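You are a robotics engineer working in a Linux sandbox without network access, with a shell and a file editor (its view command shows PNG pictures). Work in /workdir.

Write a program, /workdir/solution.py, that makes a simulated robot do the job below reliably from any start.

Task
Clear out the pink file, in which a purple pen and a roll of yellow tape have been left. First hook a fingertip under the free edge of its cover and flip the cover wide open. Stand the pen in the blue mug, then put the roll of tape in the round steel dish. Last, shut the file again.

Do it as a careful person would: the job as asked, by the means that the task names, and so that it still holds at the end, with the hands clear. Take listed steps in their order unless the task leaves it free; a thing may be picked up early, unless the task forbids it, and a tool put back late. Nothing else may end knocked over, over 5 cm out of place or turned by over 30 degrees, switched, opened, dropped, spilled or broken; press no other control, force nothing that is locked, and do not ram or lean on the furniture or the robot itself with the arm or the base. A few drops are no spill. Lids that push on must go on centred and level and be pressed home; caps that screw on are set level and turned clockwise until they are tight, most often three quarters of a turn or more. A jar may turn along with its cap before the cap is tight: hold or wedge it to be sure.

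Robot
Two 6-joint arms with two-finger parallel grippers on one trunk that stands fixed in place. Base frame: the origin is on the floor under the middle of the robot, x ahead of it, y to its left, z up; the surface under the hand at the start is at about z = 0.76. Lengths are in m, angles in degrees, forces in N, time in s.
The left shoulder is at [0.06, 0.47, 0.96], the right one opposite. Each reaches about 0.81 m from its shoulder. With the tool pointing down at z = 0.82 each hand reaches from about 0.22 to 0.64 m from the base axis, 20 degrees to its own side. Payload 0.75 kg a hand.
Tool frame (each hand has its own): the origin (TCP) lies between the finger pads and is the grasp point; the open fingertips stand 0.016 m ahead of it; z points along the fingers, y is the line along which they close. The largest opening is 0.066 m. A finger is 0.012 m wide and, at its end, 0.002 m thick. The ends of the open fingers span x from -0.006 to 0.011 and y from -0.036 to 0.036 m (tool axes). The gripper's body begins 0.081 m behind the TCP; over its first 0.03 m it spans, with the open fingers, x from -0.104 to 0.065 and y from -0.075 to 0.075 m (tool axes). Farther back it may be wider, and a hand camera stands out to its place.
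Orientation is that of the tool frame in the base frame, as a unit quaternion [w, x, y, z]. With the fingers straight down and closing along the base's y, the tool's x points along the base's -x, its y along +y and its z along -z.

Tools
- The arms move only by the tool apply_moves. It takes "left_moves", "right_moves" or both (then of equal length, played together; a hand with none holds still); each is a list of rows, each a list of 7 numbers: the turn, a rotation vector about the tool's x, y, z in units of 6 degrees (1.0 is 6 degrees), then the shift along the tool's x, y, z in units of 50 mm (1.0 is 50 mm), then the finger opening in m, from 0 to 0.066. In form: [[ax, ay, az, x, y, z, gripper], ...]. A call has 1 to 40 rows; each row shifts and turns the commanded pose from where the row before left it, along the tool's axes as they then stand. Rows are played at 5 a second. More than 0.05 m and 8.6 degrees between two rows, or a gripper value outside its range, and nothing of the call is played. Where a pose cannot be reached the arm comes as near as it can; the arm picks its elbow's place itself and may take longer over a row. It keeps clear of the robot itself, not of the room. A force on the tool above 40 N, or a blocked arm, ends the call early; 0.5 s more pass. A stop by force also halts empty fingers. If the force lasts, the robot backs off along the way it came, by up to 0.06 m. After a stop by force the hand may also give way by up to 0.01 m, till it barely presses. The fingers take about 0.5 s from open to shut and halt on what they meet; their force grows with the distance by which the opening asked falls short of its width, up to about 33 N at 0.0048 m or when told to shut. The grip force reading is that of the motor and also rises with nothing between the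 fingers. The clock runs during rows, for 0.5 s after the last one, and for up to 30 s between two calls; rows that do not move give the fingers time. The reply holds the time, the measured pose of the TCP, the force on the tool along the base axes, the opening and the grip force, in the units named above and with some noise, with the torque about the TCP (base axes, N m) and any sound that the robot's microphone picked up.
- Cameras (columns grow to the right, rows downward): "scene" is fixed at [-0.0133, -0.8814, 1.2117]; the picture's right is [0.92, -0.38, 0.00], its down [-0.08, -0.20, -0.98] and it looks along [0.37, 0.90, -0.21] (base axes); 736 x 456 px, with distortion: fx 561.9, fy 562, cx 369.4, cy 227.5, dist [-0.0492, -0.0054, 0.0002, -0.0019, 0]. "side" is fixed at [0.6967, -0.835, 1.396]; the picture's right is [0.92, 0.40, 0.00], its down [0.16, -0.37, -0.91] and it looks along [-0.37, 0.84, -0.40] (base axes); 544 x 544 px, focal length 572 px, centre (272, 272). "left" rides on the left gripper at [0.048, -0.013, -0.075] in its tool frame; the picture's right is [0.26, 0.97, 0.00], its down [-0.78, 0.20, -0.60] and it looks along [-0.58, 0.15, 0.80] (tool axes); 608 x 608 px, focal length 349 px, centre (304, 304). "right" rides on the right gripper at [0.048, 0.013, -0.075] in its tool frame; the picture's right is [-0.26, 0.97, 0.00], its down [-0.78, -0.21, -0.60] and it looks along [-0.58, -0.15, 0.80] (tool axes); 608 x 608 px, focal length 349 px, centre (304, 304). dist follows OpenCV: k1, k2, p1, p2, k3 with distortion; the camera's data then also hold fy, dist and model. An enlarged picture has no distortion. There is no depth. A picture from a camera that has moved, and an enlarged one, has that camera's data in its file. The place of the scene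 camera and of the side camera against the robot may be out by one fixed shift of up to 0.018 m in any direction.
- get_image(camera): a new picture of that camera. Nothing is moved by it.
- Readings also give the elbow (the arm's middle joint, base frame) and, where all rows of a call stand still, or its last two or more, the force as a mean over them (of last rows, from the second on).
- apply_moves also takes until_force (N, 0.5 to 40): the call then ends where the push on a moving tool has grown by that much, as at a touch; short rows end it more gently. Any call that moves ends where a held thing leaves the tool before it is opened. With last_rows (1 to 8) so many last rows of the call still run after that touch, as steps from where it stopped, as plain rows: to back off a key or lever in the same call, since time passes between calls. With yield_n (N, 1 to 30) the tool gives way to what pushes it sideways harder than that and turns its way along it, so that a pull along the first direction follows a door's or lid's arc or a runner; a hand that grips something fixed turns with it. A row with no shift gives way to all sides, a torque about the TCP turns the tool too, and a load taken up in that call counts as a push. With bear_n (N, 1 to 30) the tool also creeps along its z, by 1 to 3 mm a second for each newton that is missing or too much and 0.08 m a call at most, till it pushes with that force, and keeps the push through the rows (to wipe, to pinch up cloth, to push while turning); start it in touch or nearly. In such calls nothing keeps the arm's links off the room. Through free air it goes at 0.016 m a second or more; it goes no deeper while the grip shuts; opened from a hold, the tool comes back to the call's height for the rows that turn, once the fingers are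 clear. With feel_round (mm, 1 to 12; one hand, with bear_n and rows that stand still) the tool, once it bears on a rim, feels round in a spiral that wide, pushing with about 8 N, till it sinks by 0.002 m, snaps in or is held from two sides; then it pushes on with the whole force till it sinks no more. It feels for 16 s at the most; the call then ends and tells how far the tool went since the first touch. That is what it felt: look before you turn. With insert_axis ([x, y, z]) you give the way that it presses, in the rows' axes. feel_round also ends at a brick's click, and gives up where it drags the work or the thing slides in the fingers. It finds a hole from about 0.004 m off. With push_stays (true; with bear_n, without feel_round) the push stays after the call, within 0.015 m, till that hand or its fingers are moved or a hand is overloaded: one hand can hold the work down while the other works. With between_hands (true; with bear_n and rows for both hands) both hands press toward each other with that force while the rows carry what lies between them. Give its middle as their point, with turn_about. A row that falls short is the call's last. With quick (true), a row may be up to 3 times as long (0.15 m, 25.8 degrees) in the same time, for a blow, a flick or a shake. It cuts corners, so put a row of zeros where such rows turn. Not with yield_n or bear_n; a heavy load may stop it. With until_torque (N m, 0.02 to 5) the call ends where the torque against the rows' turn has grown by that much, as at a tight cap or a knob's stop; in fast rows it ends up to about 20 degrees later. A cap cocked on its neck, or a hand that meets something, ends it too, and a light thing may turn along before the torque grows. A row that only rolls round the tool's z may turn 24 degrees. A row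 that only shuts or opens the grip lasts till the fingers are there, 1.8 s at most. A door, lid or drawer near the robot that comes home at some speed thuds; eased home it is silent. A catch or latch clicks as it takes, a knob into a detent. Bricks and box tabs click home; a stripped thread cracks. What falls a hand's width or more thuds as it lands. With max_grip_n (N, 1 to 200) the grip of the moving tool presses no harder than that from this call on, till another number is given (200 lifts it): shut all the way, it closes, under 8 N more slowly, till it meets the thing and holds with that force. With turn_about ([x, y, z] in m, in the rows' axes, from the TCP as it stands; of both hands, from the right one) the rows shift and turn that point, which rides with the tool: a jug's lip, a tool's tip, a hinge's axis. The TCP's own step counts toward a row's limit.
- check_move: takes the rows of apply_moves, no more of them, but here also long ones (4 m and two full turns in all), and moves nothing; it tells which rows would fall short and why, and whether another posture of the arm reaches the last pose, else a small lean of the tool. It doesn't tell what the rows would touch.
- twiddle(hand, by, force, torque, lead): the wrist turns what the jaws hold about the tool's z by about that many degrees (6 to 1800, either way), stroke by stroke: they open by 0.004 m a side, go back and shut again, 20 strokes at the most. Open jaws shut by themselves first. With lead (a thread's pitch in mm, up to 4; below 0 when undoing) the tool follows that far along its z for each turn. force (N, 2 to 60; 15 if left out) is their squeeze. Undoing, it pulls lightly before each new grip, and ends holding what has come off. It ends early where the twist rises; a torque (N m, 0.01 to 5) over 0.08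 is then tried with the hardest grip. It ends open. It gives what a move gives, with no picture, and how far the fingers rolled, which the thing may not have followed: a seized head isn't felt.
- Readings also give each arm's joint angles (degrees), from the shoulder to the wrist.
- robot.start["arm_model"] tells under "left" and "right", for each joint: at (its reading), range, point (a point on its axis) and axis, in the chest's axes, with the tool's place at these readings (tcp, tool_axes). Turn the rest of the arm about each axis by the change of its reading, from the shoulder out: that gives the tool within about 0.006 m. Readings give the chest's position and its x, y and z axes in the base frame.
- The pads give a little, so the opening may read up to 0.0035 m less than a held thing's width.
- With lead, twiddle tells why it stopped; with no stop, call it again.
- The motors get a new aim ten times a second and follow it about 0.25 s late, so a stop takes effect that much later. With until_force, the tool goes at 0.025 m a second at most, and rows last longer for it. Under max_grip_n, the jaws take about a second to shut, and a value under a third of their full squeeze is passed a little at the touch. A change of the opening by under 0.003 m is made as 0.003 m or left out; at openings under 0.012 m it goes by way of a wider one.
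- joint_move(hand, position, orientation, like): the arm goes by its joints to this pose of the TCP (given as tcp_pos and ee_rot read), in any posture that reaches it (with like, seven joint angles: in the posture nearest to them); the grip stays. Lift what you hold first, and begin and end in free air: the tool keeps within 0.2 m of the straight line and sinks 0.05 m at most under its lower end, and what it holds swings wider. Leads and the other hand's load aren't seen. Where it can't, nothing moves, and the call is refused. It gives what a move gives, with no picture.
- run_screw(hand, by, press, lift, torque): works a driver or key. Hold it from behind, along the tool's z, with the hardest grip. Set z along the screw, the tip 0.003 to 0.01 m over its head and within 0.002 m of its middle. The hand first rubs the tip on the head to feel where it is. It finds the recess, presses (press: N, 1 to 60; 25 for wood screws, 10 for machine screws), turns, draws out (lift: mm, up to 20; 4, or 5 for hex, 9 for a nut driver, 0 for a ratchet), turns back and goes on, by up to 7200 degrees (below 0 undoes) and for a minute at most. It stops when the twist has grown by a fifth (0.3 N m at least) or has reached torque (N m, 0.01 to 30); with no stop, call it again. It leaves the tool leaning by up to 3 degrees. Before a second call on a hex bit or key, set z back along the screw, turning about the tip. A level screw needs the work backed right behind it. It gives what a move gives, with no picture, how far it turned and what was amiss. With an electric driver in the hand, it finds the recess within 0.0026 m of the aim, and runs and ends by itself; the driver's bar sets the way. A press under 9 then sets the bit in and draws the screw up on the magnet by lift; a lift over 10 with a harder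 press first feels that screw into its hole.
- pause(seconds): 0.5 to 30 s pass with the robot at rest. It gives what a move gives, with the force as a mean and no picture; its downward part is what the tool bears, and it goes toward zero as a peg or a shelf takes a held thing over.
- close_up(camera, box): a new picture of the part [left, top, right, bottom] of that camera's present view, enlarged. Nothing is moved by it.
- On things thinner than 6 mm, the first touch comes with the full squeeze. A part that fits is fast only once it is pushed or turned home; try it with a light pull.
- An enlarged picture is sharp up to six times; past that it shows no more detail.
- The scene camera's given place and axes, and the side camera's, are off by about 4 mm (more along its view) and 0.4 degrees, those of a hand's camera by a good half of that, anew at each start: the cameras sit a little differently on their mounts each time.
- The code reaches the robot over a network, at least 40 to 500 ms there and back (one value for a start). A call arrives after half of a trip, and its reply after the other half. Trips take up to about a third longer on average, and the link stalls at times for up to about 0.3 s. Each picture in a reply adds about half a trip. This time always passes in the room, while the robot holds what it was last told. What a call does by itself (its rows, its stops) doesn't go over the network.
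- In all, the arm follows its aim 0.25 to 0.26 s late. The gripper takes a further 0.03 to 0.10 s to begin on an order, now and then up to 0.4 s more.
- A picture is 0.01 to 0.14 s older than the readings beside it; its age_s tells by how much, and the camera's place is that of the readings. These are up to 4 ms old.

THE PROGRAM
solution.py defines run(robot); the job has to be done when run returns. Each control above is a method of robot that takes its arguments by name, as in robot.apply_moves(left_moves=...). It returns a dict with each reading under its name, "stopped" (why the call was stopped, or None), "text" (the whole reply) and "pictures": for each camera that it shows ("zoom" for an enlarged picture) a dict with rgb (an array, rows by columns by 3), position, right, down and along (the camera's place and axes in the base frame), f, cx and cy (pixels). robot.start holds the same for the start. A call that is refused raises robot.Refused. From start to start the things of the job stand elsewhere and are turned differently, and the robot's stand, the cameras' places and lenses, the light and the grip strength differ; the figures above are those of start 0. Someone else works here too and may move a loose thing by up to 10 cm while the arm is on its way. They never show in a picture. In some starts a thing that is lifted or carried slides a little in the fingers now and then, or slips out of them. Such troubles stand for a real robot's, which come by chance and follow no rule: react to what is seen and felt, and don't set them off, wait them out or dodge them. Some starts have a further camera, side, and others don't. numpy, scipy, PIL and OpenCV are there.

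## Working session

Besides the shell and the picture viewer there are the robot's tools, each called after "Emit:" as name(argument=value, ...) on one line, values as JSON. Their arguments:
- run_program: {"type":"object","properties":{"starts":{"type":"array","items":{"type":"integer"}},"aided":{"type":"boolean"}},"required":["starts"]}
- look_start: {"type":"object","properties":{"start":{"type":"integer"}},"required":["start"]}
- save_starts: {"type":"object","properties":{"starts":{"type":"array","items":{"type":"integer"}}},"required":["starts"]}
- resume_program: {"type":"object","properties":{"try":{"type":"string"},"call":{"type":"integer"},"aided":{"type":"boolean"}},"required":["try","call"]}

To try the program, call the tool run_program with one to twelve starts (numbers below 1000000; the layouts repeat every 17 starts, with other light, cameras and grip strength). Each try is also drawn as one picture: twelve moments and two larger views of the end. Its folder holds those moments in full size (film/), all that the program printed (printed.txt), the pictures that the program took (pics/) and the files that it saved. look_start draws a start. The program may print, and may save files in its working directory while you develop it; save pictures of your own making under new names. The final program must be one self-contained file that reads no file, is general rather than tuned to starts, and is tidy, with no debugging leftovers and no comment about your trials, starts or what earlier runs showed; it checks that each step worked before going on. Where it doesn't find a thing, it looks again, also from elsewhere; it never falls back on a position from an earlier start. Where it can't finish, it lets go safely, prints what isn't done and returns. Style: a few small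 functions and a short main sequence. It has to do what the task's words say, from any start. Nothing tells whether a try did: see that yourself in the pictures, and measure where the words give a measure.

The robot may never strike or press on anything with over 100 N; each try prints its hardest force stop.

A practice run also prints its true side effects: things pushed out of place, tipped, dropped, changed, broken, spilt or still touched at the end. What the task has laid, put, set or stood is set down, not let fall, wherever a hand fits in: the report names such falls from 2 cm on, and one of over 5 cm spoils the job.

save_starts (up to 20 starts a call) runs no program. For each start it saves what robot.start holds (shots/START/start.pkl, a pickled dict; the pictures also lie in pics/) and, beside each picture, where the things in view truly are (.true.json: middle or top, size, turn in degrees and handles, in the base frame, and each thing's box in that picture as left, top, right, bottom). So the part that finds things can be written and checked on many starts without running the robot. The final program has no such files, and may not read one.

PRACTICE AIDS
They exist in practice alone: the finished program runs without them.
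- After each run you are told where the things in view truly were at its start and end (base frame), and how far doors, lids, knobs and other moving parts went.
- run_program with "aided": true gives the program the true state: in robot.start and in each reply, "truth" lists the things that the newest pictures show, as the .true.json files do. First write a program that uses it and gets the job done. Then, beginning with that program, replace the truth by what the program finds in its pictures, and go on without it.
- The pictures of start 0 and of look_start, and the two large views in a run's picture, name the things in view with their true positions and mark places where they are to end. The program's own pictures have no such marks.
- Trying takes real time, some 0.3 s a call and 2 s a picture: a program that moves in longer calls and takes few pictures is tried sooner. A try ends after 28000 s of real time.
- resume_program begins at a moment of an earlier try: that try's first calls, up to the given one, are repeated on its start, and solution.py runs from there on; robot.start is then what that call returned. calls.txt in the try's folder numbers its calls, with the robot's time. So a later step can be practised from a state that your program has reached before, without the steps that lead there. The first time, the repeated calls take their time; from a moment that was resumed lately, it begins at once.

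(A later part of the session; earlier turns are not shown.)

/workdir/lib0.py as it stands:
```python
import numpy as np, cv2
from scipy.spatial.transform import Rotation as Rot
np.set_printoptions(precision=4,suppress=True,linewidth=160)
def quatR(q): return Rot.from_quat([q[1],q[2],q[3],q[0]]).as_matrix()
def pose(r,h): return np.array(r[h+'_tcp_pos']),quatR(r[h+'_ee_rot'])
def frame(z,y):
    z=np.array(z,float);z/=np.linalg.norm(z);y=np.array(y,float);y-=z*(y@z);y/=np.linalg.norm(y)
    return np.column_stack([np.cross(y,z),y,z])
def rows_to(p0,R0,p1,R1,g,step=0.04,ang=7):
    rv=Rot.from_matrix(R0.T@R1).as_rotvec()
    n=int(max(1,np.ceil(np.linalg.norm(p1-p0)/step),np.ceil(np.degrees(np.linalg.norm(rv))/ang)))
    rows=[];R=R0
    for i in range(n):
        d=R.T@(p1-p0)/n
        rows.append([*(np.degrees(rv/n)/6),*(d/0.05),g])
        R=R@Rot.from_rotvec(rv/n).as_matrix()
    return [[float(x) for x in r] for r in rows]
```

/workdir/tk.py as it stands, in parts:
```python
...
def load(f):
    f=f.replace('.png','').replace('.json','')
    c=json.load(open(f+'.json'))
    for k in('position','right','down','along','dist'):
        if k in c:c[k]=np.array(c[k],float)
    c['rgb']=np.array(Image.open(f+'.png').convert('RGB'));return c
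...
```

```bash
cd /workdir; cat src/b_vision.py src/c_find.py
```

```text
# ---------------------------------------------------------------- pictures

class View:
    """A picture with its camera's pose, and the part of it that the fingers hide."""

    def __init__(self, picture, gain=1.0):
        self.rgb = cv2.GaussianBlur((picture['rgb'] * gain).astype(np.float32), (0, 0), 0.8)
        self.frame = pose(picture['position'], np.column_stack([picture[k] for k in ('right', 'down', 'along')]))
        self.focal = np.array([picture['f'], picture.get('fy', picture['f'])])
        self.centre = np.array([picture['cx'], picture['cy']]) - 0.5
        self.dist = picture.get('dist', np.zeros(5))
        self.hidden = np.zeros(self.rgb.shape[:2], np.float32)

    def project(self, points, frame=None):
        local = carry(np.linalg.inv(self.frame if frame is None else frame), points)
        x, y = np.moveaxis(local[..., :2] / np.maximum(local[..., 2:], 0.005), -1, 0)
        k1, k2, p1, p2, k3 = self.dist
        r2 = np.minimum(x * x + y * y, 1.0)
        scale = 1 + r2 * (k1 + r2 * (k2 + r2 * k3))
        bent = [x * scale + 2 * p1 * x * y + p2 * (r2 + 2 * x * x), y * scale + 2 * p2 * x * y + p1 * (r2 + 2 * y * y)]
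        return np.clip(np.stack(bent, -1) * self.focal + self.centre, -2e4, 2e4)

    def hide(self, points):
        outline = cv2.convexHull(self.project(points).astype(np.int32))
        cv2.fillConvexPoly(self.hidden, outline, 1)
        cv2.polylines(self.hidden, [outline], True, 1, 28)


def sample(image, pixels, outside=0):
    return cv2.remap(image.astype(np.float32), pixels.astype(np.float32), None, cv2.INTER_LINEAR, borderValue=outside)


def is_pink(rgb):
    r, g, b = np.moveaxis(rgb, -1, 0)
    return ((r + b) / 2 > 1.09 * g + 5) & (r > 1.06 * g) & (b > 0.93 * g) & (g > 0.45 * np.maximum(r, b)) & (r > 50)


def is_purple(rgb):
    r, g, b = np.moveaxis(rgb, -1, 0)
    return (r > 1.07 * g) & (b > 1.22 * g + 3) & (b > 1.03 * r)


def is_yellow(rgb):
    r, g, b = np.moveaxis(rgb, -1, 0)
    return (g > 1.7 * b + 10) & (r > g) & (r < 1.6 * g)


def is_blue(rgb):
    r, g, b = np.moveaxis(rgb, -1, 0)
    return (b > 1.35 * g + 5) & (r < 0.9 * g)


def outline_points(view, frame, parts):
    """Points on the silhouette of the convex parts, with its outward normals in the picture."""
    corners = [view.project(part, frame).astype(np.float32) for part in parts]
    points, normals = [], []
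    for part, flat in zip(parts, corners):
        ring = cv2.convexHull(flat, returnPoints=False).ravel()
        others = [cv2.convexHull(other) for other in corners if other is not flat]
        spacing = np.ptp(part, axis=0).max() / 70 + 0.0005
        for a, b in zip(ring, np.roll(ring, -1)):
            line = np.linspace(part[a], part[b], int(np.linalg.norm(part[b] - part[a]) / spacing) + 2)[1:-1]
            for point, pixel in zip(line, view.project(line, frame)):
                normal = unit((flat[b] - flat[a])[::-1] * [1, -1])
                if all(cv2.pointPolygonTest(other, tuple(pixel + 4 * normal), False) < 0 for other in others):
                    points.append(point)
                    normals.append(normal)
    return np.array(points), np.array(normals)


def edge_offsets(view, mask, pixels, normals, reach):
    """How far along each normal the mask ends (nan where it does not), and which points are in view."""
    steps = np.arange(-reach - 4, reach + 5.0)
    scans = pixels[:, None] + steps[:, None] * normals[:, None]
    inside, hidden = sample(mask, scans) > 0.5, sample(view.hidden, scans, 1) > 0
    bright = sample(view.rgb, scans).sum(-1)
    offsets = np.full(len(pixels), np.nan)
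    for i in np.flatnonzero(inside.any(1)):
        last = np.flatnonzero(inside[i])[-1]
        if 3 <= last < len(steps) - 4 and not hidden[i, last - 3:last + 5].any():
            slope = np.diff(bright[i, last - 2:last + 4]) ** 2 + 1e-6
            offsets[i] = steps[last] + slope @ np.arange(-1.5, 3) / slope.sum()
    return offsets, ~hidden[:, reach + 4]


def fit_outline(view, mask, frame, parts, spread, reaches=(90, 60, 35, 20, 10, 5, 3)):
    """Fits the camera's pose against the parts so that their outline lies on the mask's, starting from frame.

    Gives the change of that pose, its information matrix and the share of the outline that agrees.
    """
    change, prior = np.zeros(6), np.linalg.inv(spread)
    for reach in reaches:
        points, normals = outline_points(view, nudged(frame, change), parts)
        pixels = view.project(points, nudged(frame, change))
        offsets, seen = edge_offsets(view, mask, pixels, normals, reach)
        found = ~np.isnan(offsets)
        if found.sum() < 25:
            return change, np.zeros((6, 6)), 0.0
        points, normals, edges = points[found], normals[found], (pixels + offsets[:, None] * normals)[found]
        for _ in range(4):
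            trials = [nudged(frame, change + step) for step in np.vstack([np.zeros(6), 1e-5 * np.eye(6)])]
            miss = np.array([((edges - view.project(points, trial)) * normals).sum(1) for trial in trials])
            slope = (miss[0] - miss[1:]) / 1e-5
            weighted = slope / ((reach / 4) ** 2 + miss[0] ** 2)
            change = change + np.linalg.solve(weighted @ slope.T + prior, weighted @ miss[0] - prior @ change)
    return change, weighted @ slope.T, (np.abs(offsets) < 2).sum() / seen.sum()


# ---------------------------------------------------------------- finding things

PITCH = 0.001
GRID = np.stack(np.meshgrid(np.arange(0.16, 0.72, PITCH), np.arange(-0.85, 0.85, PITCH), [0], indexing='ij'), -1)[:, :, 0]


def top_view(view, image, height):
    """The image laid onto the level plane at this height; nan where the camera does not see that plane."""
    return sample(np.where(view.hidden > 0, np.nan, image), view.project(GRID + height * UP), np.nan)


def find_ring(view, image, height, radius, allowed=True):
    """The middle of the level circle along which the image falls off outward, or None."""
    flat = cv2.GaussianBlur(top_view(view, image, height), (7, 7), 1.5)
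    slopes = np.array(np.gradient(flat))
    seen = np.isfinite(slopes).all(0)
    slopes = np.where(seen, slopes / np.sqrt((slopes ** 2).sum(0) + 0.04 ** 2), 0)
    size = int(radius / PITCH) + 4
    spokes = np.mgrid[-size:size + 1, -size:size + 1] * PITCH
    ring = np.exp(-((np.hypot(*spokes) - radius) / 0.0015) ** 2)
    ring /= ring.sum()

    def around(values, kernel):
        return cv2.filter2D(values.astype(np.float32), -1, kernel, borderType=cv2.BORDER_CONSTANT)

    scores = -sum(around(slope, ring * spoke / radius) for slope, spoke in zip(slopes, spokes))
    scores = allowed * scores / np.maximum(around(seen, ring), 0.55)
    best = np.unravel_index(scores.argmax(), scores.shape)
    debug('ring', radius, GRID[best] * 1000, scores[best], around(seen, ring)[best])
    return GRID[best] + height * UP if scores[best] > 0.5 else None


def paleness(view):
    return np.log(view.rgb.min(-1) + 25)


def find_mug(view):
    """The middle of the mug's rim."""
    blue = top_view(view, is_blue(view.rgb), DESK + MUG_RIM) > 0.5
    return find_ring(view, paleness(view), DESK + MUG_RIM, MUG_RADIUS, cv2.blur(np.float32(blue), (120, 120)) > 0.005)


def find_dish(view):
    """The middle of the dish's rim."""
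    return find_ring(view, paleness(view), DESK + DISH_RIM, DISH_RADIUS)


def find_tape(view, ground):
    """The tape's pose, under its middle, if it lies flat at this height."""
    top = find_ring(view, ~is_yellow(view.rgb), ground + TAPE_HEIGHT, TAPE_CORE)
    return None if top is None else pose(top - TAPE_HEIGHT * UP)


def find_pen(view, ground):
    """The pen's pose, under its middle and with x toward its point, if it lies flat at this height."""
    height = ground + PEN_RADIUS
    purple = np.uint8(top_view(view, is_purple(view.rgb), height) > 0.5)
    _, labels, stats, _ = cv2.connectedComponentsWithStats(cv2.dilate(purple, np.ones((9, 9))))
    for label in 1 + np.argsort(-stats[1:, cv2.CC_STAT_AREA])[:3]:
        points = GRID[(labels == label) & (purple > 0)]
        if len(points) < 150:
            continue
        corners = cv2.boxPoints(cv2.minAreaRect(np.float32(points[:, :2] * 1000))) / 1000
        short, long = sorted(np.diff(corners[:3], axis=0), key=np.linalg.norm)
        debug('pen', np.linalg.norm(short) * 1000, np.linalg.norm(long) * 1000, len(points))
        if np.linalg.norm(short) < 0.018 and 0.072 < np.linalg.norm(long) < 0.096:
            ways = [pose([*corners.mean(0), height], np.radians(bearing(long) + turn) * UP) for turn in (0, 180)]
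            return max(ways, key=lambda way: stands_out(view, way)) @ pose([0.02, 0, -PEN_RADIUS])
    return None


def stands_out(view, barrel):
    """How much the strip beyond this end of the pen's barrel differs from its flanks: the grip lies there."""
    strips = carry(barrel, box([0], [-0.012, 0, 0.012], [0])[:, None] + box(np.arange(0.055, 0.088, 0.002), [0], [0]))
    left, middle, right = sample(np.where(view.hidden > 0, np.nan, paleness(view)), view.project(strips), np.nan)
    return np.nan_to_num(np.minimum(abs(middle - left), abs(middle - right)), nan=0.1).mean()


def find_file(view, angle):
    """The place (x, y, yaw) on the whole desk at which the cover best matches the pink, or None."""
    across = np.linspace(-0.15, 0.15, 9)
    inside = box(np.linspace(-0.225, -0.01, 7), across, [0])
    outside = np.vstack([box(np.linspace(-COVER, 0, 9), [-0.19, 0.19], [0]), box([-COVER - 0.025, 0.025], across, [0])])
    points = carry(cover_frame(angle), np.vstack([inside, outside]))
    places = box(np.arange(0.25, 0.55, 0.012), np.arange(-0.4, 0.45, 0.015), np.radians(np.arange(-30, 31, 10)))
    turned = {yaw: carry(on_desk(0, 0, yaw), points) for yaw in np.unique(places[:, 2])}
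    pixels = view.project(np.array([turned[yaw] + [x, y, 0] for x, y, yaw in places]))
    hits = sample(is_pink(view.rgb) * (1 - view.hidden), pixels)
    scores = hits[:, :len(inside)].mean(1) - hits[:, len(inside):].mean(1)
    return places[scores.argmax()] if scores.max() > 0.3 else None
```

```bash
cd /workdir; cat src/d_arm.py
```

```text
# ---------------------------------------------------------------- arms

class Arm:
    """One arm. It takes and gives true tool poses: the joints' offsets and friction are made up for."""

    JOINTS = [0, 1, 3, 4, 5, 6]

    def __init__(self, robot, side):
        self.robot, self.side, self.reply = robot, side, robot.start
        self.sign = 1 if side == 'left' else -1
        model = {key: np.array(value) for key, value in robot.start['arm_model'][side].items()}
        chest = pose(robot.start['chest position'], np.transpose(robot.start['chest axes']))
        self.axes = unit(model['axis'][self.JOINTS]) @ chest[:3, :3].T
        self.points = carry(chest, model['point'][self.JOINTS])
        self.rest = np.radians(model['at'][self.JOINTS])
        self.limits = np.radians(model['range'][self.JOINTS] + [2, -2]).T
        self.limits[0, 4] = np.radians(8)
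        self.tool = chest @ pose(model['tcp'], Rotation.from_matrix(model['tool_axes'].T).as_matrix())
        self.mount = np.linalg.inv(self.read_pose()) @ View(robot.start['pictures'][side]).frame
        self.offsets = np.zeros(6)
        self.command, self.aimed, self.way = self.read_pose(), self.read_joints(), np.ones(6)
        self.opening = OPEN

    def read(self, name):
        return self.reply[f'{self.side}_{name}']

    def read_pose(self):
        return pose(self.read('tcp_pos'), Rotation.from_quat(np.roll(self.read('ee_rot'), -1)).as_matrix())

    def read_joints(self):
        return np.radians(self.read('joint angles'))[self.JOINTS]

    def chain(self, joints):
        """The tool's pose at these joint angles, and its Jacobian."""
        frame, axes, points = np.eye(4), [], []
        for axis, point, angle in zip(self.axes, self.points, joints - self.rest):
            axes.append(frame[:3, :3] @ axis)
            points.append(carry(frame, point))
            frame = frame @ pose(point, axis * angle) @ pose(-point)
        frame = frame @ self.tool
        return frame, np.hstack([axes, np.cross(axes, frame[:3, 3] - points)]).T

    def where(self, offsets=None):
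        return self.chain(self.read_joints() + (self.offsets if offsets is None else offsets))[0]

    def solve(self, goal, joints=None):
        """The joint readings at which the tool truly has this pose; None if it is out of reach."""
        if joints is None:
            x, y, _ = carry(goal, [0, 0, -0.2]) - self.points[0]
            seeds = np.radians(box([np.degrees(np.arctan2(y, x)) * self.axes[0, 2]], [10], [90], [0, 90, -90], [60], [0, 120, -120]))
            return next((found for found in (self.solve(goal, seed) for seed in seeds) if found is not None), None)
        scale = np.array([0.2, 0.2, 0.2, 1, 1, 1])
        for _ in range(60):
            frame, slope = self.chain(joints + self.offsets)
            miss, slope = gap(frame, goal) * scale, slope * scale[:, None]
            if np.linalg.norm(miss) < 1e-4:
                return joints
            step = slope.T @ np.linalg.solve(slope @ slope.T + 2e-5 * np.eye(6), miss)
            joints = np.clip(joints + step * min(1, 0.4 / np.abs(step).max()), *self.limits)
        return None

    def lead(self, joints):
        """The pose to command so that shoulder and elbow, which trail by friction, stop at these readings."""
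        moved = np.abs(joints - self.aimed) > 0.002
        self.way[moved], self.aimed[moved] = np.sign(joints - self.aimed)[moved], joints[moved]
        lever = np.linalg.norm((carry(self.chain(joints)[0], [0, 0, -0.2]) - self.points[0])[:2])
        shoulder = 0.39 - 1.24 * lever if self.way[1] > 0 else -0.22 - 5.3 * lever
        elbow = 0.1 if self.way[2] > 0 else -0.85
        return joints + np.radians([0, shoulder, elbow, 0, 0, 0])

    def jump(self, goal):
        """Goes to a pose through free air."""
        joints = self.solve(goal)
        if joints is None:
            raise Failed(f'the {self.side} arm cannot reach that far')
        self.aimed = self.read_joints()
        command = self.chain(self.lead(joints))[0]
        turn = np.roll(Rotation.from_matrix(command[:3, :3]).as_quat(), 1)
        self.reply = self.robot.joint_move(hand=self.side, position=command[:3, 3].tolist(), orientation=turn.tolist(),
                                           like=np.insert(np.degrees(joints), 2, 0).tolist())
        self.command = command
        self.check_stop()

    def move(self, *goals, speed=0.15, openings=None):
        """Goes through the poses on straight lines."""
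        joints, steps = self.aimed.copy(), []
        start = self.chain(joints + self.offsets)[0]
        for goal, opening in zip(goals, [self.opening] * len(goals) if openings is None else openings):
            change = gap(start, goal)
            count = int(np.linalg.norm(change * [0.2, 0.2, 0.2, 1, 1, 1]) * 5 / speed) + 1
            for share in np.arange(1, count + 1) / count:
                joints = self.solve(nudged(start, change * share), joints)
                if joints is None:
                    raise Failed(f'the {self.side} arm cannot follow its path')
                steps.append((joints, opening))
            start = goal
        self.play([(self.chain(self.lead(joints))[0], opening) for joints, opening in steps])

    def settle(self, goal, within=0.0015):
        """Goes to a pose and corrects what the readings show to be missing."""
        self.move(goal, speed=0.08)
        miss = np.zeros(6)
        for _ in range(3):
            rest = gap(self.where(), goal)
            debug('settle', rest[3:] * 1000, np.degrees(self.read_joints() - self.solve(goal, self.aimed)))
            if np.abs(rest[3:]).max() < within:
                break
            miss[3:] += rest[3:]
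            self.move(nudged(goal, miss))

    def play(self, steps, **options):
        rows = []
        for command, self.opening in steps:
            change = gap(self.command, command)
            count = int(max(np.linalg.norm(change[:3]) / 0.14, np.linalg.norm(change[3:]) / 0.048)) + 1
            for _ in range(count):
                turn, shift = change.reshape(2, 3) @ self.command[:3, :3] / count
                rows.append(np.r_[np.degrees(turn) / 6, shift / 0.05, self.opening].tolist())
                self.command = nudged(self.command, change / count)
        for first in range(0, len(rows), 40):
            self.reply = self.robot.apply_moves(**{f'{self.side}_moves': rows[first:first + 40]}, **options)
            self.check_stop()

    def check_stop(self):
        if self.reply['stopped']:
            self.command, self.aimed = self.read_pose(), self.read_joints()
            raise Failed(f'the {self.side} arm was stopped: {self.reply["stopped"]}')

    def grip(self, opening, **options):
        self.play([(self.command, opening)] * 3, **options)
        return self.read('width')

    def look(self):
        view = View(self.robot.get_image(camera=self.side)['pictures'][self.side])
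        tool = self.where()
        view.frame = tool @ self.mount
        for side in (-1, 1):
            view.hide(carry(tool, finger(self.read('width'), side)))
        return view

    def find_fingers(self):
        """Measures where the camera sits on the hand, from the fingertips against the pink cover."""
        view = self.look()
        view.hidden[:] = 0
        bright, tips = view.rgb.sum(-1), [finger(self.read('width'), side, 0.016) for side in (-1, 1)]
        dark = bright < 0.6 * np.median(bright[200:260, 250:350])
        spread = np.diag([0.0001] * 3 + [0.004] * 3) ** 2
        change, _, share = fit_outline(view, dark, self.mount, tips, spread, (25, 20, 10, 5, 3))
        debug('fingers', change[3:] * 1000, share)
        if share > 0.55:
            self.mount = nudged(self.mount, change)
        return share > 0.55
```

```bash
cd /workdir; cat dev/old_cell.py; echo ------; cat dev/d3.py; echo ------; cat dev/base.py; echo -----; cat dbg.py mk.py mont.py
```

```text
# ---------------------------------------------------------------- where things are

def on_desk(x, y, yaw=0.0):
    return pose([x, y, DESK], [0, 0, yaw])


def search(view, mask, inside, outside, places):
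    """The place (x, y, yaw) that puts most inside points on the mask and most outside points off it."""
    points = np.vstack([inside, outside])
    turned = {yaw: carry(on_desk(0, 0, yaw), points) for yaw in np.unique(places[:, 2])}
    pixels = view.project(np.array([turned[yaw] + [x, y, 0] for x, y, yaw in places]))
    hits = sample(mask * (1 - view.hidden), pixels)
    scores = hits[:, :len(inside)].mean(1) - hits[:, len(inside):].mean(1)
    return places[scores.argmax()], scores.max()


class Cell:
    """The robot with what is known of the file. Each look at the file also calibrates the arm that looks."""

    def __init__(self, robot):
        self.robot, self.right, self.left = robot, Arm(robot, 'right'), Arm(robot, 'left')
        self.place, self.angle = np.zeros(3), SHUT
        self.spread = np.diag(np.r_[0, 0, 0, np.radians([2, 1, 1, 4, 2.5, 2] * 2)] ** 2)

    @property
    def file(self):
        return on_desk(*self.place)

    def scene(self):
        return View(self.robot.get_image(camera='scene')['pictures']['scene'])

    def find_file(self, view):
        """Searches the whole desk for the file."""
        cover = cover_frame(self.angle)
        inside = carry(cover, box(np.linspace(-0.225, -0.01, 7), np.linspace(-0.15, 0.15, 9), [0]))
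        outside = carry(cover, np.vstack([box(np.linspace(-COVER, 0, 9), [-0.19, 0.19], [0]),
                                          box([-COVER - 0.025, 0.025], np.linspace(-0.15, 0.15, 9), [0])]))
        places = box(np.arange(0.25, 0.55, 0.012), np.arange(-0.4, 0.45, 0.015), np.radians(np.arange(-30, 31, 10)))
        place, score = search(view, is_pink(view.rgb), inside, outside, places)
        if score > 0.3:
            self.place = place
            self.spread[:3], self.spread[:, :3] = 0, 0
            self.spread[:3, :3] = np.diag([0.02, 0.03, 0.1]) ** 2
        return score > 0.3

    def fit_file(self, arm, view):
        """Corrects the file's place and the arm's joint offsets from the file's outline in a hand picture."""
        joints = slice(3, 9) if arm is self.right else slice(9, 15)
        state = np.r_[self.place, self.right.offsets, self.left.offsets]
        spread = self.spread + np.diag(np.r_[0.0005, 0.0005, 0.002, [0.002] * 12] ** 2)

        def camera(values):
            return np.linalg.inv(on_desk(*values[:3])) @ arm.where(values[joints]) @ arm.mount

        slope = np.array([gap(camera(state), camera(state + step)) for step in 1e-5 * np.eye(15)]).T / 1e-5
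        doubt = slope @ spread @ slope.T + np.diag([0.001] * 3 + [0.0005] * 3) ** 2
        change, information, share = fit_outline(view, is_pink(view.rgb), camera(state), file_parts(self.angle), doubt)
        debug('fit', arm.side, np.degrees(change[:3]), change[3:] * 1000, share, change @ np.linalg.solve(doubt, change))
        if share < 0.6:
            return False
        gain = spread @ slope.T
        state = state + gain @ np.linalg.solve(doubt, change)
        self.spread = spread - gain @ information @ np.linalg.solve(np.eye(6) + doubt @ information, gain.T)
        self.place, self.right.offsets, self.left.offsets = np.split(state, [3, 9])
        view.frame = arm.where() @ arm.mount
        return True
------
import pickle
SWING = np.array([(-14.5, 0.226, 88, 34, -1, 0.015, OPEN),
                  (0, 0.224, 88, 60, -1, 0.016, OPEN),
                  (20, 0.222, 88, 70, -1, 0.017, OPEN),
                  (60, 0.22, 86, 72, -1, 0.018, OPEN),
                  (75, 0.18, 82, 73, -1, 0.038, 0.05),
                  (95, 0.11, 76, 73, 0, 0.042, 0.036),
                  (115, 0.1, 72, 72, 1, 0.042, 0.036),
                  (170, 0.1, 60, 70, 1, 0.042, 0.05),
                  (181, 0.1, 60, 70, 1, 0.042, OPEN)])
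def park(arm):
    arm.jump(hand_pose([0.3,arm.sign*0.5,1.15],-UP,[0,1,0]))
def viewpoint(arm,target,distance):
    x,y,_=target-arm.points[0]
    for tilt,turn in box([5,20,35,50],[0,45,-45,90,-90]):
        heading=np.degrees(np.arctan2(y,x))+turn
        goal=hand_pose(target,aim(heading,tilt),aim(heading+90,90),distance*np.array([-0.45,0,0.9]))
        q=arm.solve(goal)
        if q is not None and q[2]>0.7:return goal
def fork(cell,angle,shift=(0,0,0)):
    radius,heading,tilt,side,depth,opening=[np.interp(angle,SWING[:,0],c) for c in SWING.T[1:]]
    edge=carry(cover_frame(angle),[-radius,-HALF_Y,0])+shift
    touch=[0.004,side*(opening/2+0.091*depth+0.001),0.016-depth]
    return cell.file@hand_pose(edge,aim(heading,tilt),cover_frame(np.clip(angle,0,WIDE))[:3,2],touch)
def swing(cell,a,b):
    A=np.linspace(a,b,int(abs(b-a)/2.5)+2)[1:]
    cell.right.move(*[fork(cell,x) for x in A],openings=np.interp(A,SWING[:,0],SWING[:,6]))
    R=cell.right
    debug(b,(gap(fork(cell,b),R.where())[3:]*1000),R.read('joint angles'),truth(R,'cover','lever'),R.reply.get('sound'))
def keep(name,v,arm):
    pickle.dump((v.frame,arm.where(),v.rgb.clip(0,255).astype(np.uint8),v.hidden.astype(np.uint8),arm.reply.get('truth')),open(name+'.pkl','wb'))
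def run(robot):
    cell=Cell(robot);R,L=cell.right,cell.left
    cell.find_file(View(robot.start['pictures']['scene']));debug(cell.place)
    for arm in(L,R):
        if arm is L:park(R)
        arm.jump(viewpoint(arm,carry(cell.file,[0.01,0.02*arm.sign,0.05]),0.15))
        if arm is L:
            cell.find_file(arm.look());debug(cell.place)
            arm.move(viewpoint(arm,carry(cell.file,[0.01,0.02,0.05]),0.14))
        arm.find_fingers();v=arm.look();cell.fit_file(arm,v);keep(arm.side+'P',v,arm);debug(cell.place*1000,np.degrees(arm.offsets))
        if arm is L:park(L)
    hook=lambda y,z:fork(cell,SHUT,[0,y,z])
    R.move(hook(-0.04,0.08));cell.fit_file(R,R.look());debug(cell.place*1000,np.degrees(R.offsets))
    R.settle(hook(-0.022,0.02));cell.fit_file(R,R.look());debug(cell.place*1000,np.degrees(R.offsets))
    R.settle(hook(-0.012,0.003))
    R.move(hook(0,0.001),speed=0.03);debug(gap(hook(0,0),R.where())[3:]*1000)
    A=[SHUT,0,20,60,75,95,115,145,170,181]
    for a,b in zip(A,A[1:]):swing(cell,a,b)
    R.move(fork(cell,181,[-0.02,-0.055,0.01]),speed=0.08)
    R.move(fork(cell,181,[-0.08,-0.08,0.12]))
    cell.angle=WIDE;cell.spread[:3,:3]+=np.diag([0.01,0.01,0.04])**2
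    for arm,spots in((R,[([0.03,-0.04,0.02],0.2),([0.065,-0.095,0.03],0.1),([0,-0.3,0.04],0.25),([0,-0.3,0.04],0.15)]),(L,[([0.03,0.04,0.02],0.2),([0.02,0.03,0.02],0.1),([0,0.3,0.09],0.22),([0,0.3,0.09],0.13)])):
        for k,(p,d) in enumerate(spots):
            arm.jump(viewpoint(arm,carry(cell.file,p),d));v=arm.look();cell.fit_file(arm,v);keep(f'{arm.side}{k}',v,arm);debug(cell.place*1000)
        park(arm)
    R.jump(fork(cell,181,[-0.08,-0.08,0.12]))
    R.move(fork(cell,181,[-0.02,-0.055,0.01]));R.look()
    R.move(fork(cell,181),speed=0.06)
    A=A[::-1]
    for a,b in zip(A,A[1:]):swing(cell,a,b)
    R.move(hook(-0.012,0.003),speed=0.03);R.move(hook(-0.04,0.08));R.look()
    park(R)
------
np.set_printoptions(precision=2,suppress=True,linewidth=170)
import sys
LOG=open("log.txt","w",buffering=1)
def debug(*a):print(file=LOG,*[round(float(x),3) if isinstance(x,(float,np.floating)) else x for x in a])
def truth(arm,*names):
    return [(t['name'],t.get('now',t.get('centre',t.get('top')))) for t in arm.reply.get('truth',[]) if any(n in t['name'] for n in names)]
-----
import numpy as np,cv2,pickle,glob,json,time,sys
from PIL import Image
np.set_printoptions(precision=4,suppress=True,linewidth=170)
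exec(''.join(open(f).read() for f in sorted(glob.glob('/workdir/src/*.py'))))
import tk
def debug(*a):print(*a)
def read_pose(r,h):
    w,x,y,z=r[h+'_ee_rot'];return pose(r[h+'_tcp_pos'],Rotation.from_quat([x,y,z,w]).as_matrix())
def hview(c,h,w=0.066):
    v=View(c);s=-1 if h=='left' else 1
    cam=pose([0.048,s*0.013,-0.075],np.column_stack([[-s*0.2588,0.9659,0],[-0.7755,-s*0.2078,-0.596],[-0.5757,-s*0.1543,0.803]]))
    T=v.frame@np.linalg.inv(cam)
    for k in(-1,1):v.hide(carry(T,finger(w,k)))
    v.tool=T;v.cam=cam
    return v
def draw(v,frames,parts,f):
    im=v.rgb.clip(0,255).astype(np.uint8).copy();im[v.hidden>0]=im[v.hidden>0]//2+np.array([0,40,0],np.uint8)
    for fr,col in zip(frames,[(255,0,0),(0,255,0)]):
        for u in v.project(outline_points(v,fr,parts)[0],fr):cv2.circle(im,tuple(np.round(u).astype(int).tolist()),1,col,-1)
    Image.fromarray(im).save(f)
def kview(f):
    fr,tool,rgb,hid,tr=pickle.load(open(f,'rb'))[:5]
    v=View(dict(rgb=rgb,position=fr[:3,3],right=fr[:3,0],down=fr[:3,1],along=fr[:3,2],f=348.8,cx=304,cy=304))
    v.rgb=rgb.astype(np.float32);v.hidden=hid.astype(np.float32);v.tool=tool;v.truth={t['name']:t for t in tr or []}
    return v
import sys,pickle,numpy as np
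from PIL import Image
from mont import mont
fs=[]
for f in sys.argv[3:]:
    o='v/'+f.replace('runs/','').replace('/','_').replace('.pkl','.png')
    Image.fromarray(pickle.load(open(f,'rb'))[2]).save(o);fs.append(o)
mont(fs,'v/m.jpg',int(sys.argv[1]),int(sys.argv[2]))
import sys
from PIL import Image, ImageDraw
def mont(files,out,cols=3,W=600):
    ims=[Image.open(f).convert('RGB') for f in files]
    ims=[i.resize((W,int(i.height*W/i.width))) for i in ims]
    H=max(i.height for i in ims); rows=(len(ims)+cols-1)//cols
    m=Image.new('RGB',(W*min(cols,len(ims)),H*rows))
    d=ImageDraw.Draw(m)
    for k,i in enumerate(ims):
        m.paste(i,((k%cols)*W,(k//cols)*H)); d.text(((k%cols)*W+3,(k//cols)*H+3),files[k].replace('runs/','').replace('pics/',''),fill=(0,255,0))
    m.save(out,quality=90)
if __name__=='__main__':
    mont(sys.argv[3:],'v/m.jpg',int(sys.argv[1]),int(sys.argv[2]))
```

View /workdir/start0/pics/000_side.png

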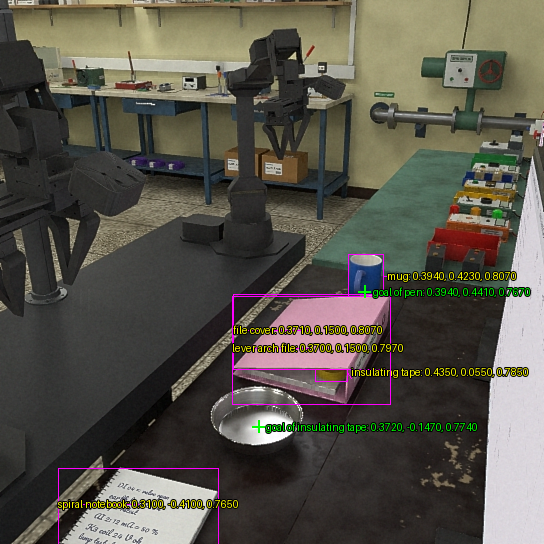

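```bash
cd /workdir; python3 mk.py 4 400 runs/011_start1/right{0,1,2,3}.pkl runs/011_start1/left{0,1,2,3}.pkl; ls runs | tail -20; cat runs/011_start1/log.txt | cut -c1-220 | head -70; cat model.py | head -60
```

```text
007_start1
007_start10
007_start11
007_start12
007_start2
007_start3
007_start4
007_start5
007_start6
007_start8
007_start9
008_start0
009_start0
010_start0
011_start1
011_start13
011_start2
011_start5
011_start7
011_start9
[0.37 0.14 0.  ]
[0.37 0.14 0.  ]
fingers [ 3.07  0.17 -0.67] 0.651
fit left [-0.65  1.12  3.2 ] [-0.85 -9.73 -0.93] 0.976 0.395
[366.06 145.57 -35.12] [-0.34  0.17  0.08  1.34  0.1   0.3 ]
fingers [ 2.08  0.76 -6.24] 0.651
fit right [ 0.21  2.17 -6.79] [-11.45   0.02  -0.15] 0.993 4.915
[371.38 147.86  14.47] [-0.95  0.19 -0.2   1.15  0.77  2.83]
fit right [-0.35  0.64  0.47] [ 2.22 -3.35 -0.58] 0.983 3.802
[370.17 148.38  -7.89] [-0.45  0.04  0.17  0.49  0.6   4.8 ]
settle [0.56 0.92 0.3 ] [-0.14  0.02 -0.11 -0.36  0.66  0.44]
fit right [ 0.07 -0.13 -0.01] [-0.08  0.2   0.11] 0.985 0.464
[370.41 148.58  -6.89] [-0.47  0.06  0.1   0.5   0.56  4.68]
settle [1.01 0.62 1.05] [ 0.02  0.08 -0.03 -0.42  0.3   0.62]
[ 1.19 -1.61 -1.45]
0 [-2.62 -0.27 -5.44] [57.9, 25.5, 0.0, 117.6, 122.7, 30.7, -59.0] [('file cover', -0.6), ('lever arch file', [0.37, 0.151, 0.797])] None
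20 [-0.25  0.06 -3.14] [52.2, 18.7, 0.0, 117.1, 118.1, 38.1, -33.3] [('file cover', 20.1), ('lever arch file', [0.37, 0.151, 0.797])] None
60 [-2.    1.45 -2.38] [40.2, 19.4, 0.0, 94.7, 88.4, 42.5, 39.0] [('file cover', 60.1), ('lever arch file', [0.37, 0.151, 0.797])] None
75 [-3.06  0.55 -1.98] [37.6, 30.3, 0.0, 83.8, 90.1, 41.9, 50.9] [('file cover', 76.4), ('lever arch file', [0.37, 0.151, 0.797])] None
95 [-0.83 -0.5  -2.21] [37.5, 39.6, 0.0, 82.7, 103.3, 37.5, 54.8] [('file cover', 91.1), ('lever arch file', [0.37, 0.151, 0.797])] None
115 [ 2.25 -1.68 -2.42] [38.4, 42.3, 0.0, 79.7, 106.5, 32.9, 73.6] [('file cover', 115.5), ('lever arch file', [0.37, 0.151, 0.797])] None
145 [ 1.42 -3.13 -5.36] [37.6, 49.5, 0.0, 69.2, 103.6, 26.3, 112.5] [('file cover', 146.6), ('lever arch file', [0.37, 0.151, 0.797])] None
170 [ 0.75 -4.23 -6.33] [37.2, 55.8, 0.0, 62.5, 105.1, 21.4, 140.0] [('file cover', 170.0), ('lever arch file', [0.37, 0.152, 0.797])] None
181 [ 0.37 -1.67 -2.07] [37.5, 57.7, 0.0, 60.4, 105.5, 21.4, 140.0] [('file cover', 170.0), ('lever arch file', [0.37, 0.152, 0.797])] None
fit right [-0.12 -0.04 -0.21] [ 0.07 -2.11  0.88] 0.909 1.092
[370.09 150.27  -4.58]
fit right [ 0.02 -0.04  0.07] [ 0.08 -0.36  0.83] 0.992 0.745
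[369.87 150.33  -4.8 ]
fit right [-0.07 -0.    0.13] [-0.02  0.76  0.55] 0.995 1.28
[370.29 150.04  -4.64]
fit right [-0.14 -0.03 -0.12] [-0.18 -1.22  0.94] 0.994 3.479
[370.54 150.27  -3.76]
fit left [-0.05  0.11  0.23] [ 0.1  -0.69  0.95] 0.974 0.642
[370.5  150.44  -4.19]
fit left [-0.02  0.18  0.04] [ 0.56 -0.81  2.04] 0.736 3.435
[367.42 152.05   0.6 ]
fit left [0.26 0.15 0.04] [ 0.53  1.14 -0.93] 0.988 4.076
[367.04 151.61   2.15]
fit left [ 0.07  0.08 -0.  ] [-0.3   0.31 -0.28] 0.982 0.473
[367.12 151.57   1.89]
170 [-1.09 -0.1  -4.5 ] [37.8, 56.5, 0.0, 61.3, 103.8, 20.8, 142.3] [('file cover', 170.0), ('lever arch file', [0.37, 0.152, 0.797])] None
145 [ 2.92 -3.54 -7.07] [37.8, 50.3, 0.0, 68.3, 102.7, 25.5, 114.4] [('file cover', 149.1), ('lever arch file', [0.37, 0.152, 0.797])] None
115 [ 4.11 -3.6  -2.15] [38.6, 42.5, 0.0, 79.5, 106.4, 31.6, 74.4] [('file cover', 116.6), ('lever arch file', [0.37, 0.152, 0.797])] None
95 [ 0.58 -0.42 -1.91] [37.8, 40.1, 0.0, 82.3, 104.0, 36.6, 55.4] [('file cover', 104.8), ('lever arch file', [0.37, 0.152, 0.797])] None
75 [ 2.11 -1.83  0.37] [37.5, 30.7, 0.0, 83.2, 90.3, 40.9, 52.1] [('file cover', 91.8), ('lever arch file', [0.37, 0.152, 0.797])] None
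60 [ 1.08  0.06 -0.9 ] [40.1, 19.9, 0.0, 94.0, 88.0, 42.1, 40.2] [('file cover', 60.8), ('lever arch file', [0.37, 0.152, 0.797])] None
20 [ 1.32 -0.37 -3.74] [52.0, 19.4, 0.0, 116.8, 118.1, 38.3, -32.6] [('file cover', 19.5), ('lever arch file', [0.37, 0.152, 0.797])] None
0 [ 0.5  -0.28 -2.16] [57.5, 25.8, 0.0, 117.4, 123.0, 31.2, -58.9] [('file cover', -0.6), ('lever arch file', [0.37, 0.152, 0.797])] None
-14.5 [ 1.7   0.04 -1.96] [61.8, 34.2, 0.0, 100.8, 46.9, 18.9, 18.2] [('file cover', -14.5), ('lever arch file', [0.37, 0.152, 0.797])] None
from tk import *
import itertools
AM=pickle.load(open('shots/0/start.pkl','rb'))['arm_model']
CH=np.array([0,0,0.96])
def fk(h,q,AM=AM,pts=False):
    m=AM[h];R=np.eye(3);t=np.zeros(3);P=[];A=[]
    for i in range(7):
        a=np.array(m['axis'][i],float);p=np.array(m['point'][i])+CH
        P.append(R@p+t);A.append(R@a)
        if not a.any():continue
        Ri=Rot.from_rotvec(a/np.linalg.norm(a)*np.radians(q[i]-m['at'][i])).as_matrix()
        t=t+R@(p-Ri@p);R=R@Ri
    T=np.array(m['tool_axes']).T
    out=(R@(np.array(m['tcp'])+CH)+t,R@T)
    return out+(np.array(P),np.array(A)) if pts else out
def ik(h,p,R,q0=None,AM=AM):
    m=AM[h];lim=np.array(m['range']);s=1 if h=='left' else -1
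    if q0 is None:
        w=p-R[:,2]*0.2-np.array([0.06,0.47*s,0.96])
        q0=[-s*np.degrees(np.arctan2(w[1],w[0])),10,0,90,0,70,0]
        q0[6]=q0[0]
    q=np.array(q0,float)
    for it in range(80):
        p1,R1,P,A=fk(h,q,AM,pts=True)
        e=np.r_[p-p1,0.2*Rot.from_matrix(R@R1.T).as_rotvec()]
        if np.linalg.norm(e)<2e-4:break
        J=np.vstack([np.cross(A,p1-P).T,0.2*A.T])
        dq=J.T@np.linalg.solve(J@J.T+1e-4*np.eye(6),e)
        dq*=min(1,0.4/np.abs(dq).max())
        q=np.clip(q+np.degrees(dq),lim[:,0],lim[:,1])
    return q,np.linalg.norm(e)
def box(x,y,z): return np.array(list(itertools.product(x,y,z)),float)
def finger(w,s):
    sec=[(0.016,-0.001,0.011,0.0,0.002),(0.0,-0.007,0.014,0.0016,0.009),(-0.035,-0.021,0.023,0.005,0.024),(-0.05,-0.026,0.027,0.0065,0.026),(-0.08,-0.02,0.02,0.007,0.026)]
    return np.vstack([box([a,b],[s*(w/2+c),s*(w/2+d)],[z]) for z,a,b,c,d in sec])
def body(h):
    s=-1 if h=='left' else 1
    return [box([-0.022,0.022],[-0.075,0.075],[-0.081,-0.1]),box([-0.033,0.033],[-0.075,0.075],[-0.098,-0.103]),
      box([0.04,0.065],[s*0.003,s*0.026],[-0.073,-0.098]),
      np.vstack([box([-0.097],[-0.022,0.022],[-0.092]),box([-0.108],[-0.022,0.022],[-0.113]),box([-0.068],[-0.022,0.022],[-0.137]),box([-0.03],[-0.022,0.022],[-0.137,-0.1])]),
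      box([-0.03,0.025],[-0.025,0.025],[-0.1,-0.22])]
def dense(P,n=6):
    from scipy.spatial import ConvexHull
    H=ConvexHull(P,qhull_options='QJ');out=[P]
    E={tuple(sorted((a,b))) for s in H.simplices for a,b in itertools.combinations(s,2)}
    for a,b in E:
        k=int(np.linalg.norm(P[a]-P[b])/0.004)+2
        out.append(P[a]+np.linspace(0,1,k)[:,None]*(P[b]-P[a]))
    return np.vstack(out)
def ypr(az,tilt,roll):
    """tool z tilted from straight down toward azimuth az; roll about tool z from the default (y along base y)"""
    a=np.radians(az)
    T=Rot.from_rotvec(np.radians(tilt)*np.array([np.sin(a),-np.cos(a),0])).as_matrix()
    return T@np.diag([-1.,1,-1])@Rot.from_euler('z',roll,degrees=True).as_matrix()
```

View /workdir/v/m.jpg

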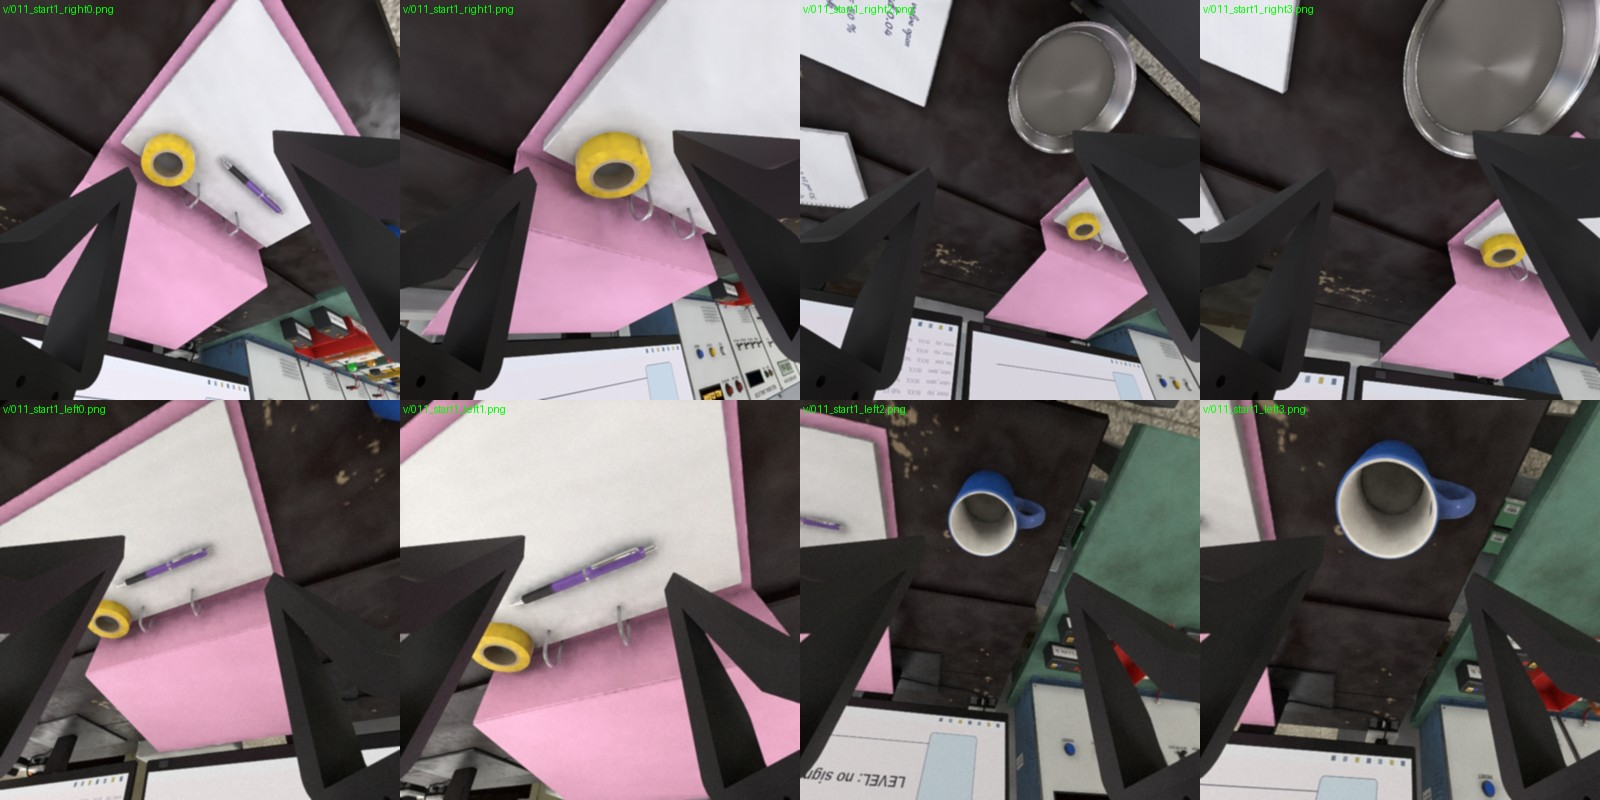

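```bash
cd /workdir; python3 - <<'E'
import pickle,numpy as np
m=pickle.load(open('shots/0/start.pkl','rb'))['arm_model']['left']
for k in m:print(k,m[k])
E
cat t19.py; sed -n 1,60p tk.py; cat runs/011_start1/printed.txt | head -30; ls runs/011_start1; ls shots
```

```text
at [48.83, -3.58, 0.0, 74.67, -0.06, 109.53, 48.73]
range [[-175.0, 175.0], [-104.0, 70.0], [0.0, 0.0], [2.0, 178.0], [-175.0, 175.0], [-105.0, 126.0], [-175.0, 175.0]]
point [[0.06, 0.47, -0.048], [0.06, 0.47, 0.0], [0.06, 0.47, 0.0], [0.0868, 0.4393, 0.3031], [0.2113, 0.2969, 0.3679], [0.2736, 0.2257, 0.4004], [0.2729, 0.2266, 0.2956]]
axis [[0.0, 0.0, -1.0], [0.7528, 0.6583, 0.0], [0.0, 0.0, 0.0], [0.7528, 0.6583, 0.0], [-0.6227, 0.7122, -0.3241], [0.7526, 0.6585, 0.001], [0.0064, -0.0088, 0.9999]]
slides [False, False, False, False, False, False, False]
tcp [0.2724, 0.2275, 0.2006]
tool_axes [[-1.0, 0.0005, 0.0056], [0.0006, 1.0, 0.0088], [-0.0056, 0.0088, -0.9999]]
from dbg import *
np.set_printoptions(precision=1)
for s in(1,2,5,9,13):
  for h in('right','left'):
    p=np.median(kview(f'runs/011_start{s}/{h}P.pkl').rgb[200:260,250:350].reshape(-1,3),0);g=np.array([1.355,1,1.15])/(p/p[1])
    for k in range(4):
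        v=kview(f'runs/011_start{s}/{h}{k}.pkl');v.rgb=(v.rgb*g).astype(np.float32);out=[]
        log=[]
        import dbg;dbg.debug=lambda *a:log.append([round(float(x),2) for x in a[1:] if np.ndim(x)==0][-3:])
        t0=time.time()
        for name,f in(('mug blue',find_mug),('parts dish',find_dish),('insulating tape',lambda v:find_tape(v,0.776)),('pen',lambda v:find_pen(v,0.776))):
            log.clear();r=f(v);t=v.truth.get(name)
            if r is None:out.append(f'{name[:3]} - {log}');continue
            p=r if r.ndim==1 else r[:3,3]
            e=(p-t.get('centre',t.get('top')))[:2]*1000 if t else p*1000
            out.append(f'{name[:3].upper()} {e} {log}'+(f' {bearing(r[:3,0]):.0f}' if name=='pen' else ''))
        print(s,h[0],k,' | '.join(out),round(time.time()-t0,1))
import json,glob,pickle,numpy as np,cv2
from PIL import Image
from lib0 import *
def load(f):
    f=f.replace('.png','').replace('.json','')
    c=json.load(open(f+'.json'))
    for k in('position','right','down','along','dist'):
        if k in c:c[k]=np.array(c[k],float)
    c['rgb']=np.array(Image.open(f+'.png').convert('RGB'));return c
def camR(c): return np.column_stack([c['right'],c['down'],c['along']])
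def K(c): return np.array([[c['f'],0,c['cx']],[0,c.get('fy',c['f']),c['cy']],[0,0,1.]])
def proj(c,P):
    Q=(np.atleast_2d(P)-c['position'])@camR(c)
    return cv2.projectPoints(Q,np.zeros(3),np.zeros(3),K(c),c.get('dist',np.zeros(5)))[0].reshape(-1,2)
def ray(c,uv):
    n=cv2.undistortPoints(np.array(uv,float).reshape(-1,1,2),K(c),c.get('dist',np.zeros(5))).reshape(-1,2)
    d=np.c_[n,np.ones(len(n))]@camR(c).T
    return d/np.linalg.norm(d,axis=1)[:,None]
def onz(c,uv,z):
    d=ray(c,uv);return c['position']+d*((z-c['position'][2])/d[:,2])[:,None]
def onax(c,uv,ax,z):
    d=ray(c,uv);return c['position']+d*((z-c['position'][ax])/d[:,ax])[:,None]
def tri(obs):
    A=np.zeros((3,3));b=np.zeros(3)
    for c,uv in obs:
        d=ray(c,uv)[0];M=np.eye(3)-np.outer(d,d);A+=M;b+=M@c['position']
    return np.linalg.solve(A,b)
def truth(s):
    th={}
    for f in glob.glob(f'shots/{s}/pics/*.true.json'):
        for t in json.load(open(f))['things']: th[t['name']]=t
    return th
calls.txt
film
film.png
left0.pkl
left1.pkl
left2.pkl
left3.pkl
leftP.pkl
log.txt
pics
printed.txt
right0.pkl
right1.pkl
right2.pkl
right3.pkl
rightP.pkl
solution.py
0
1
10
11
12
13
14
15
16
2
3
4
5
6
7
8
9
```

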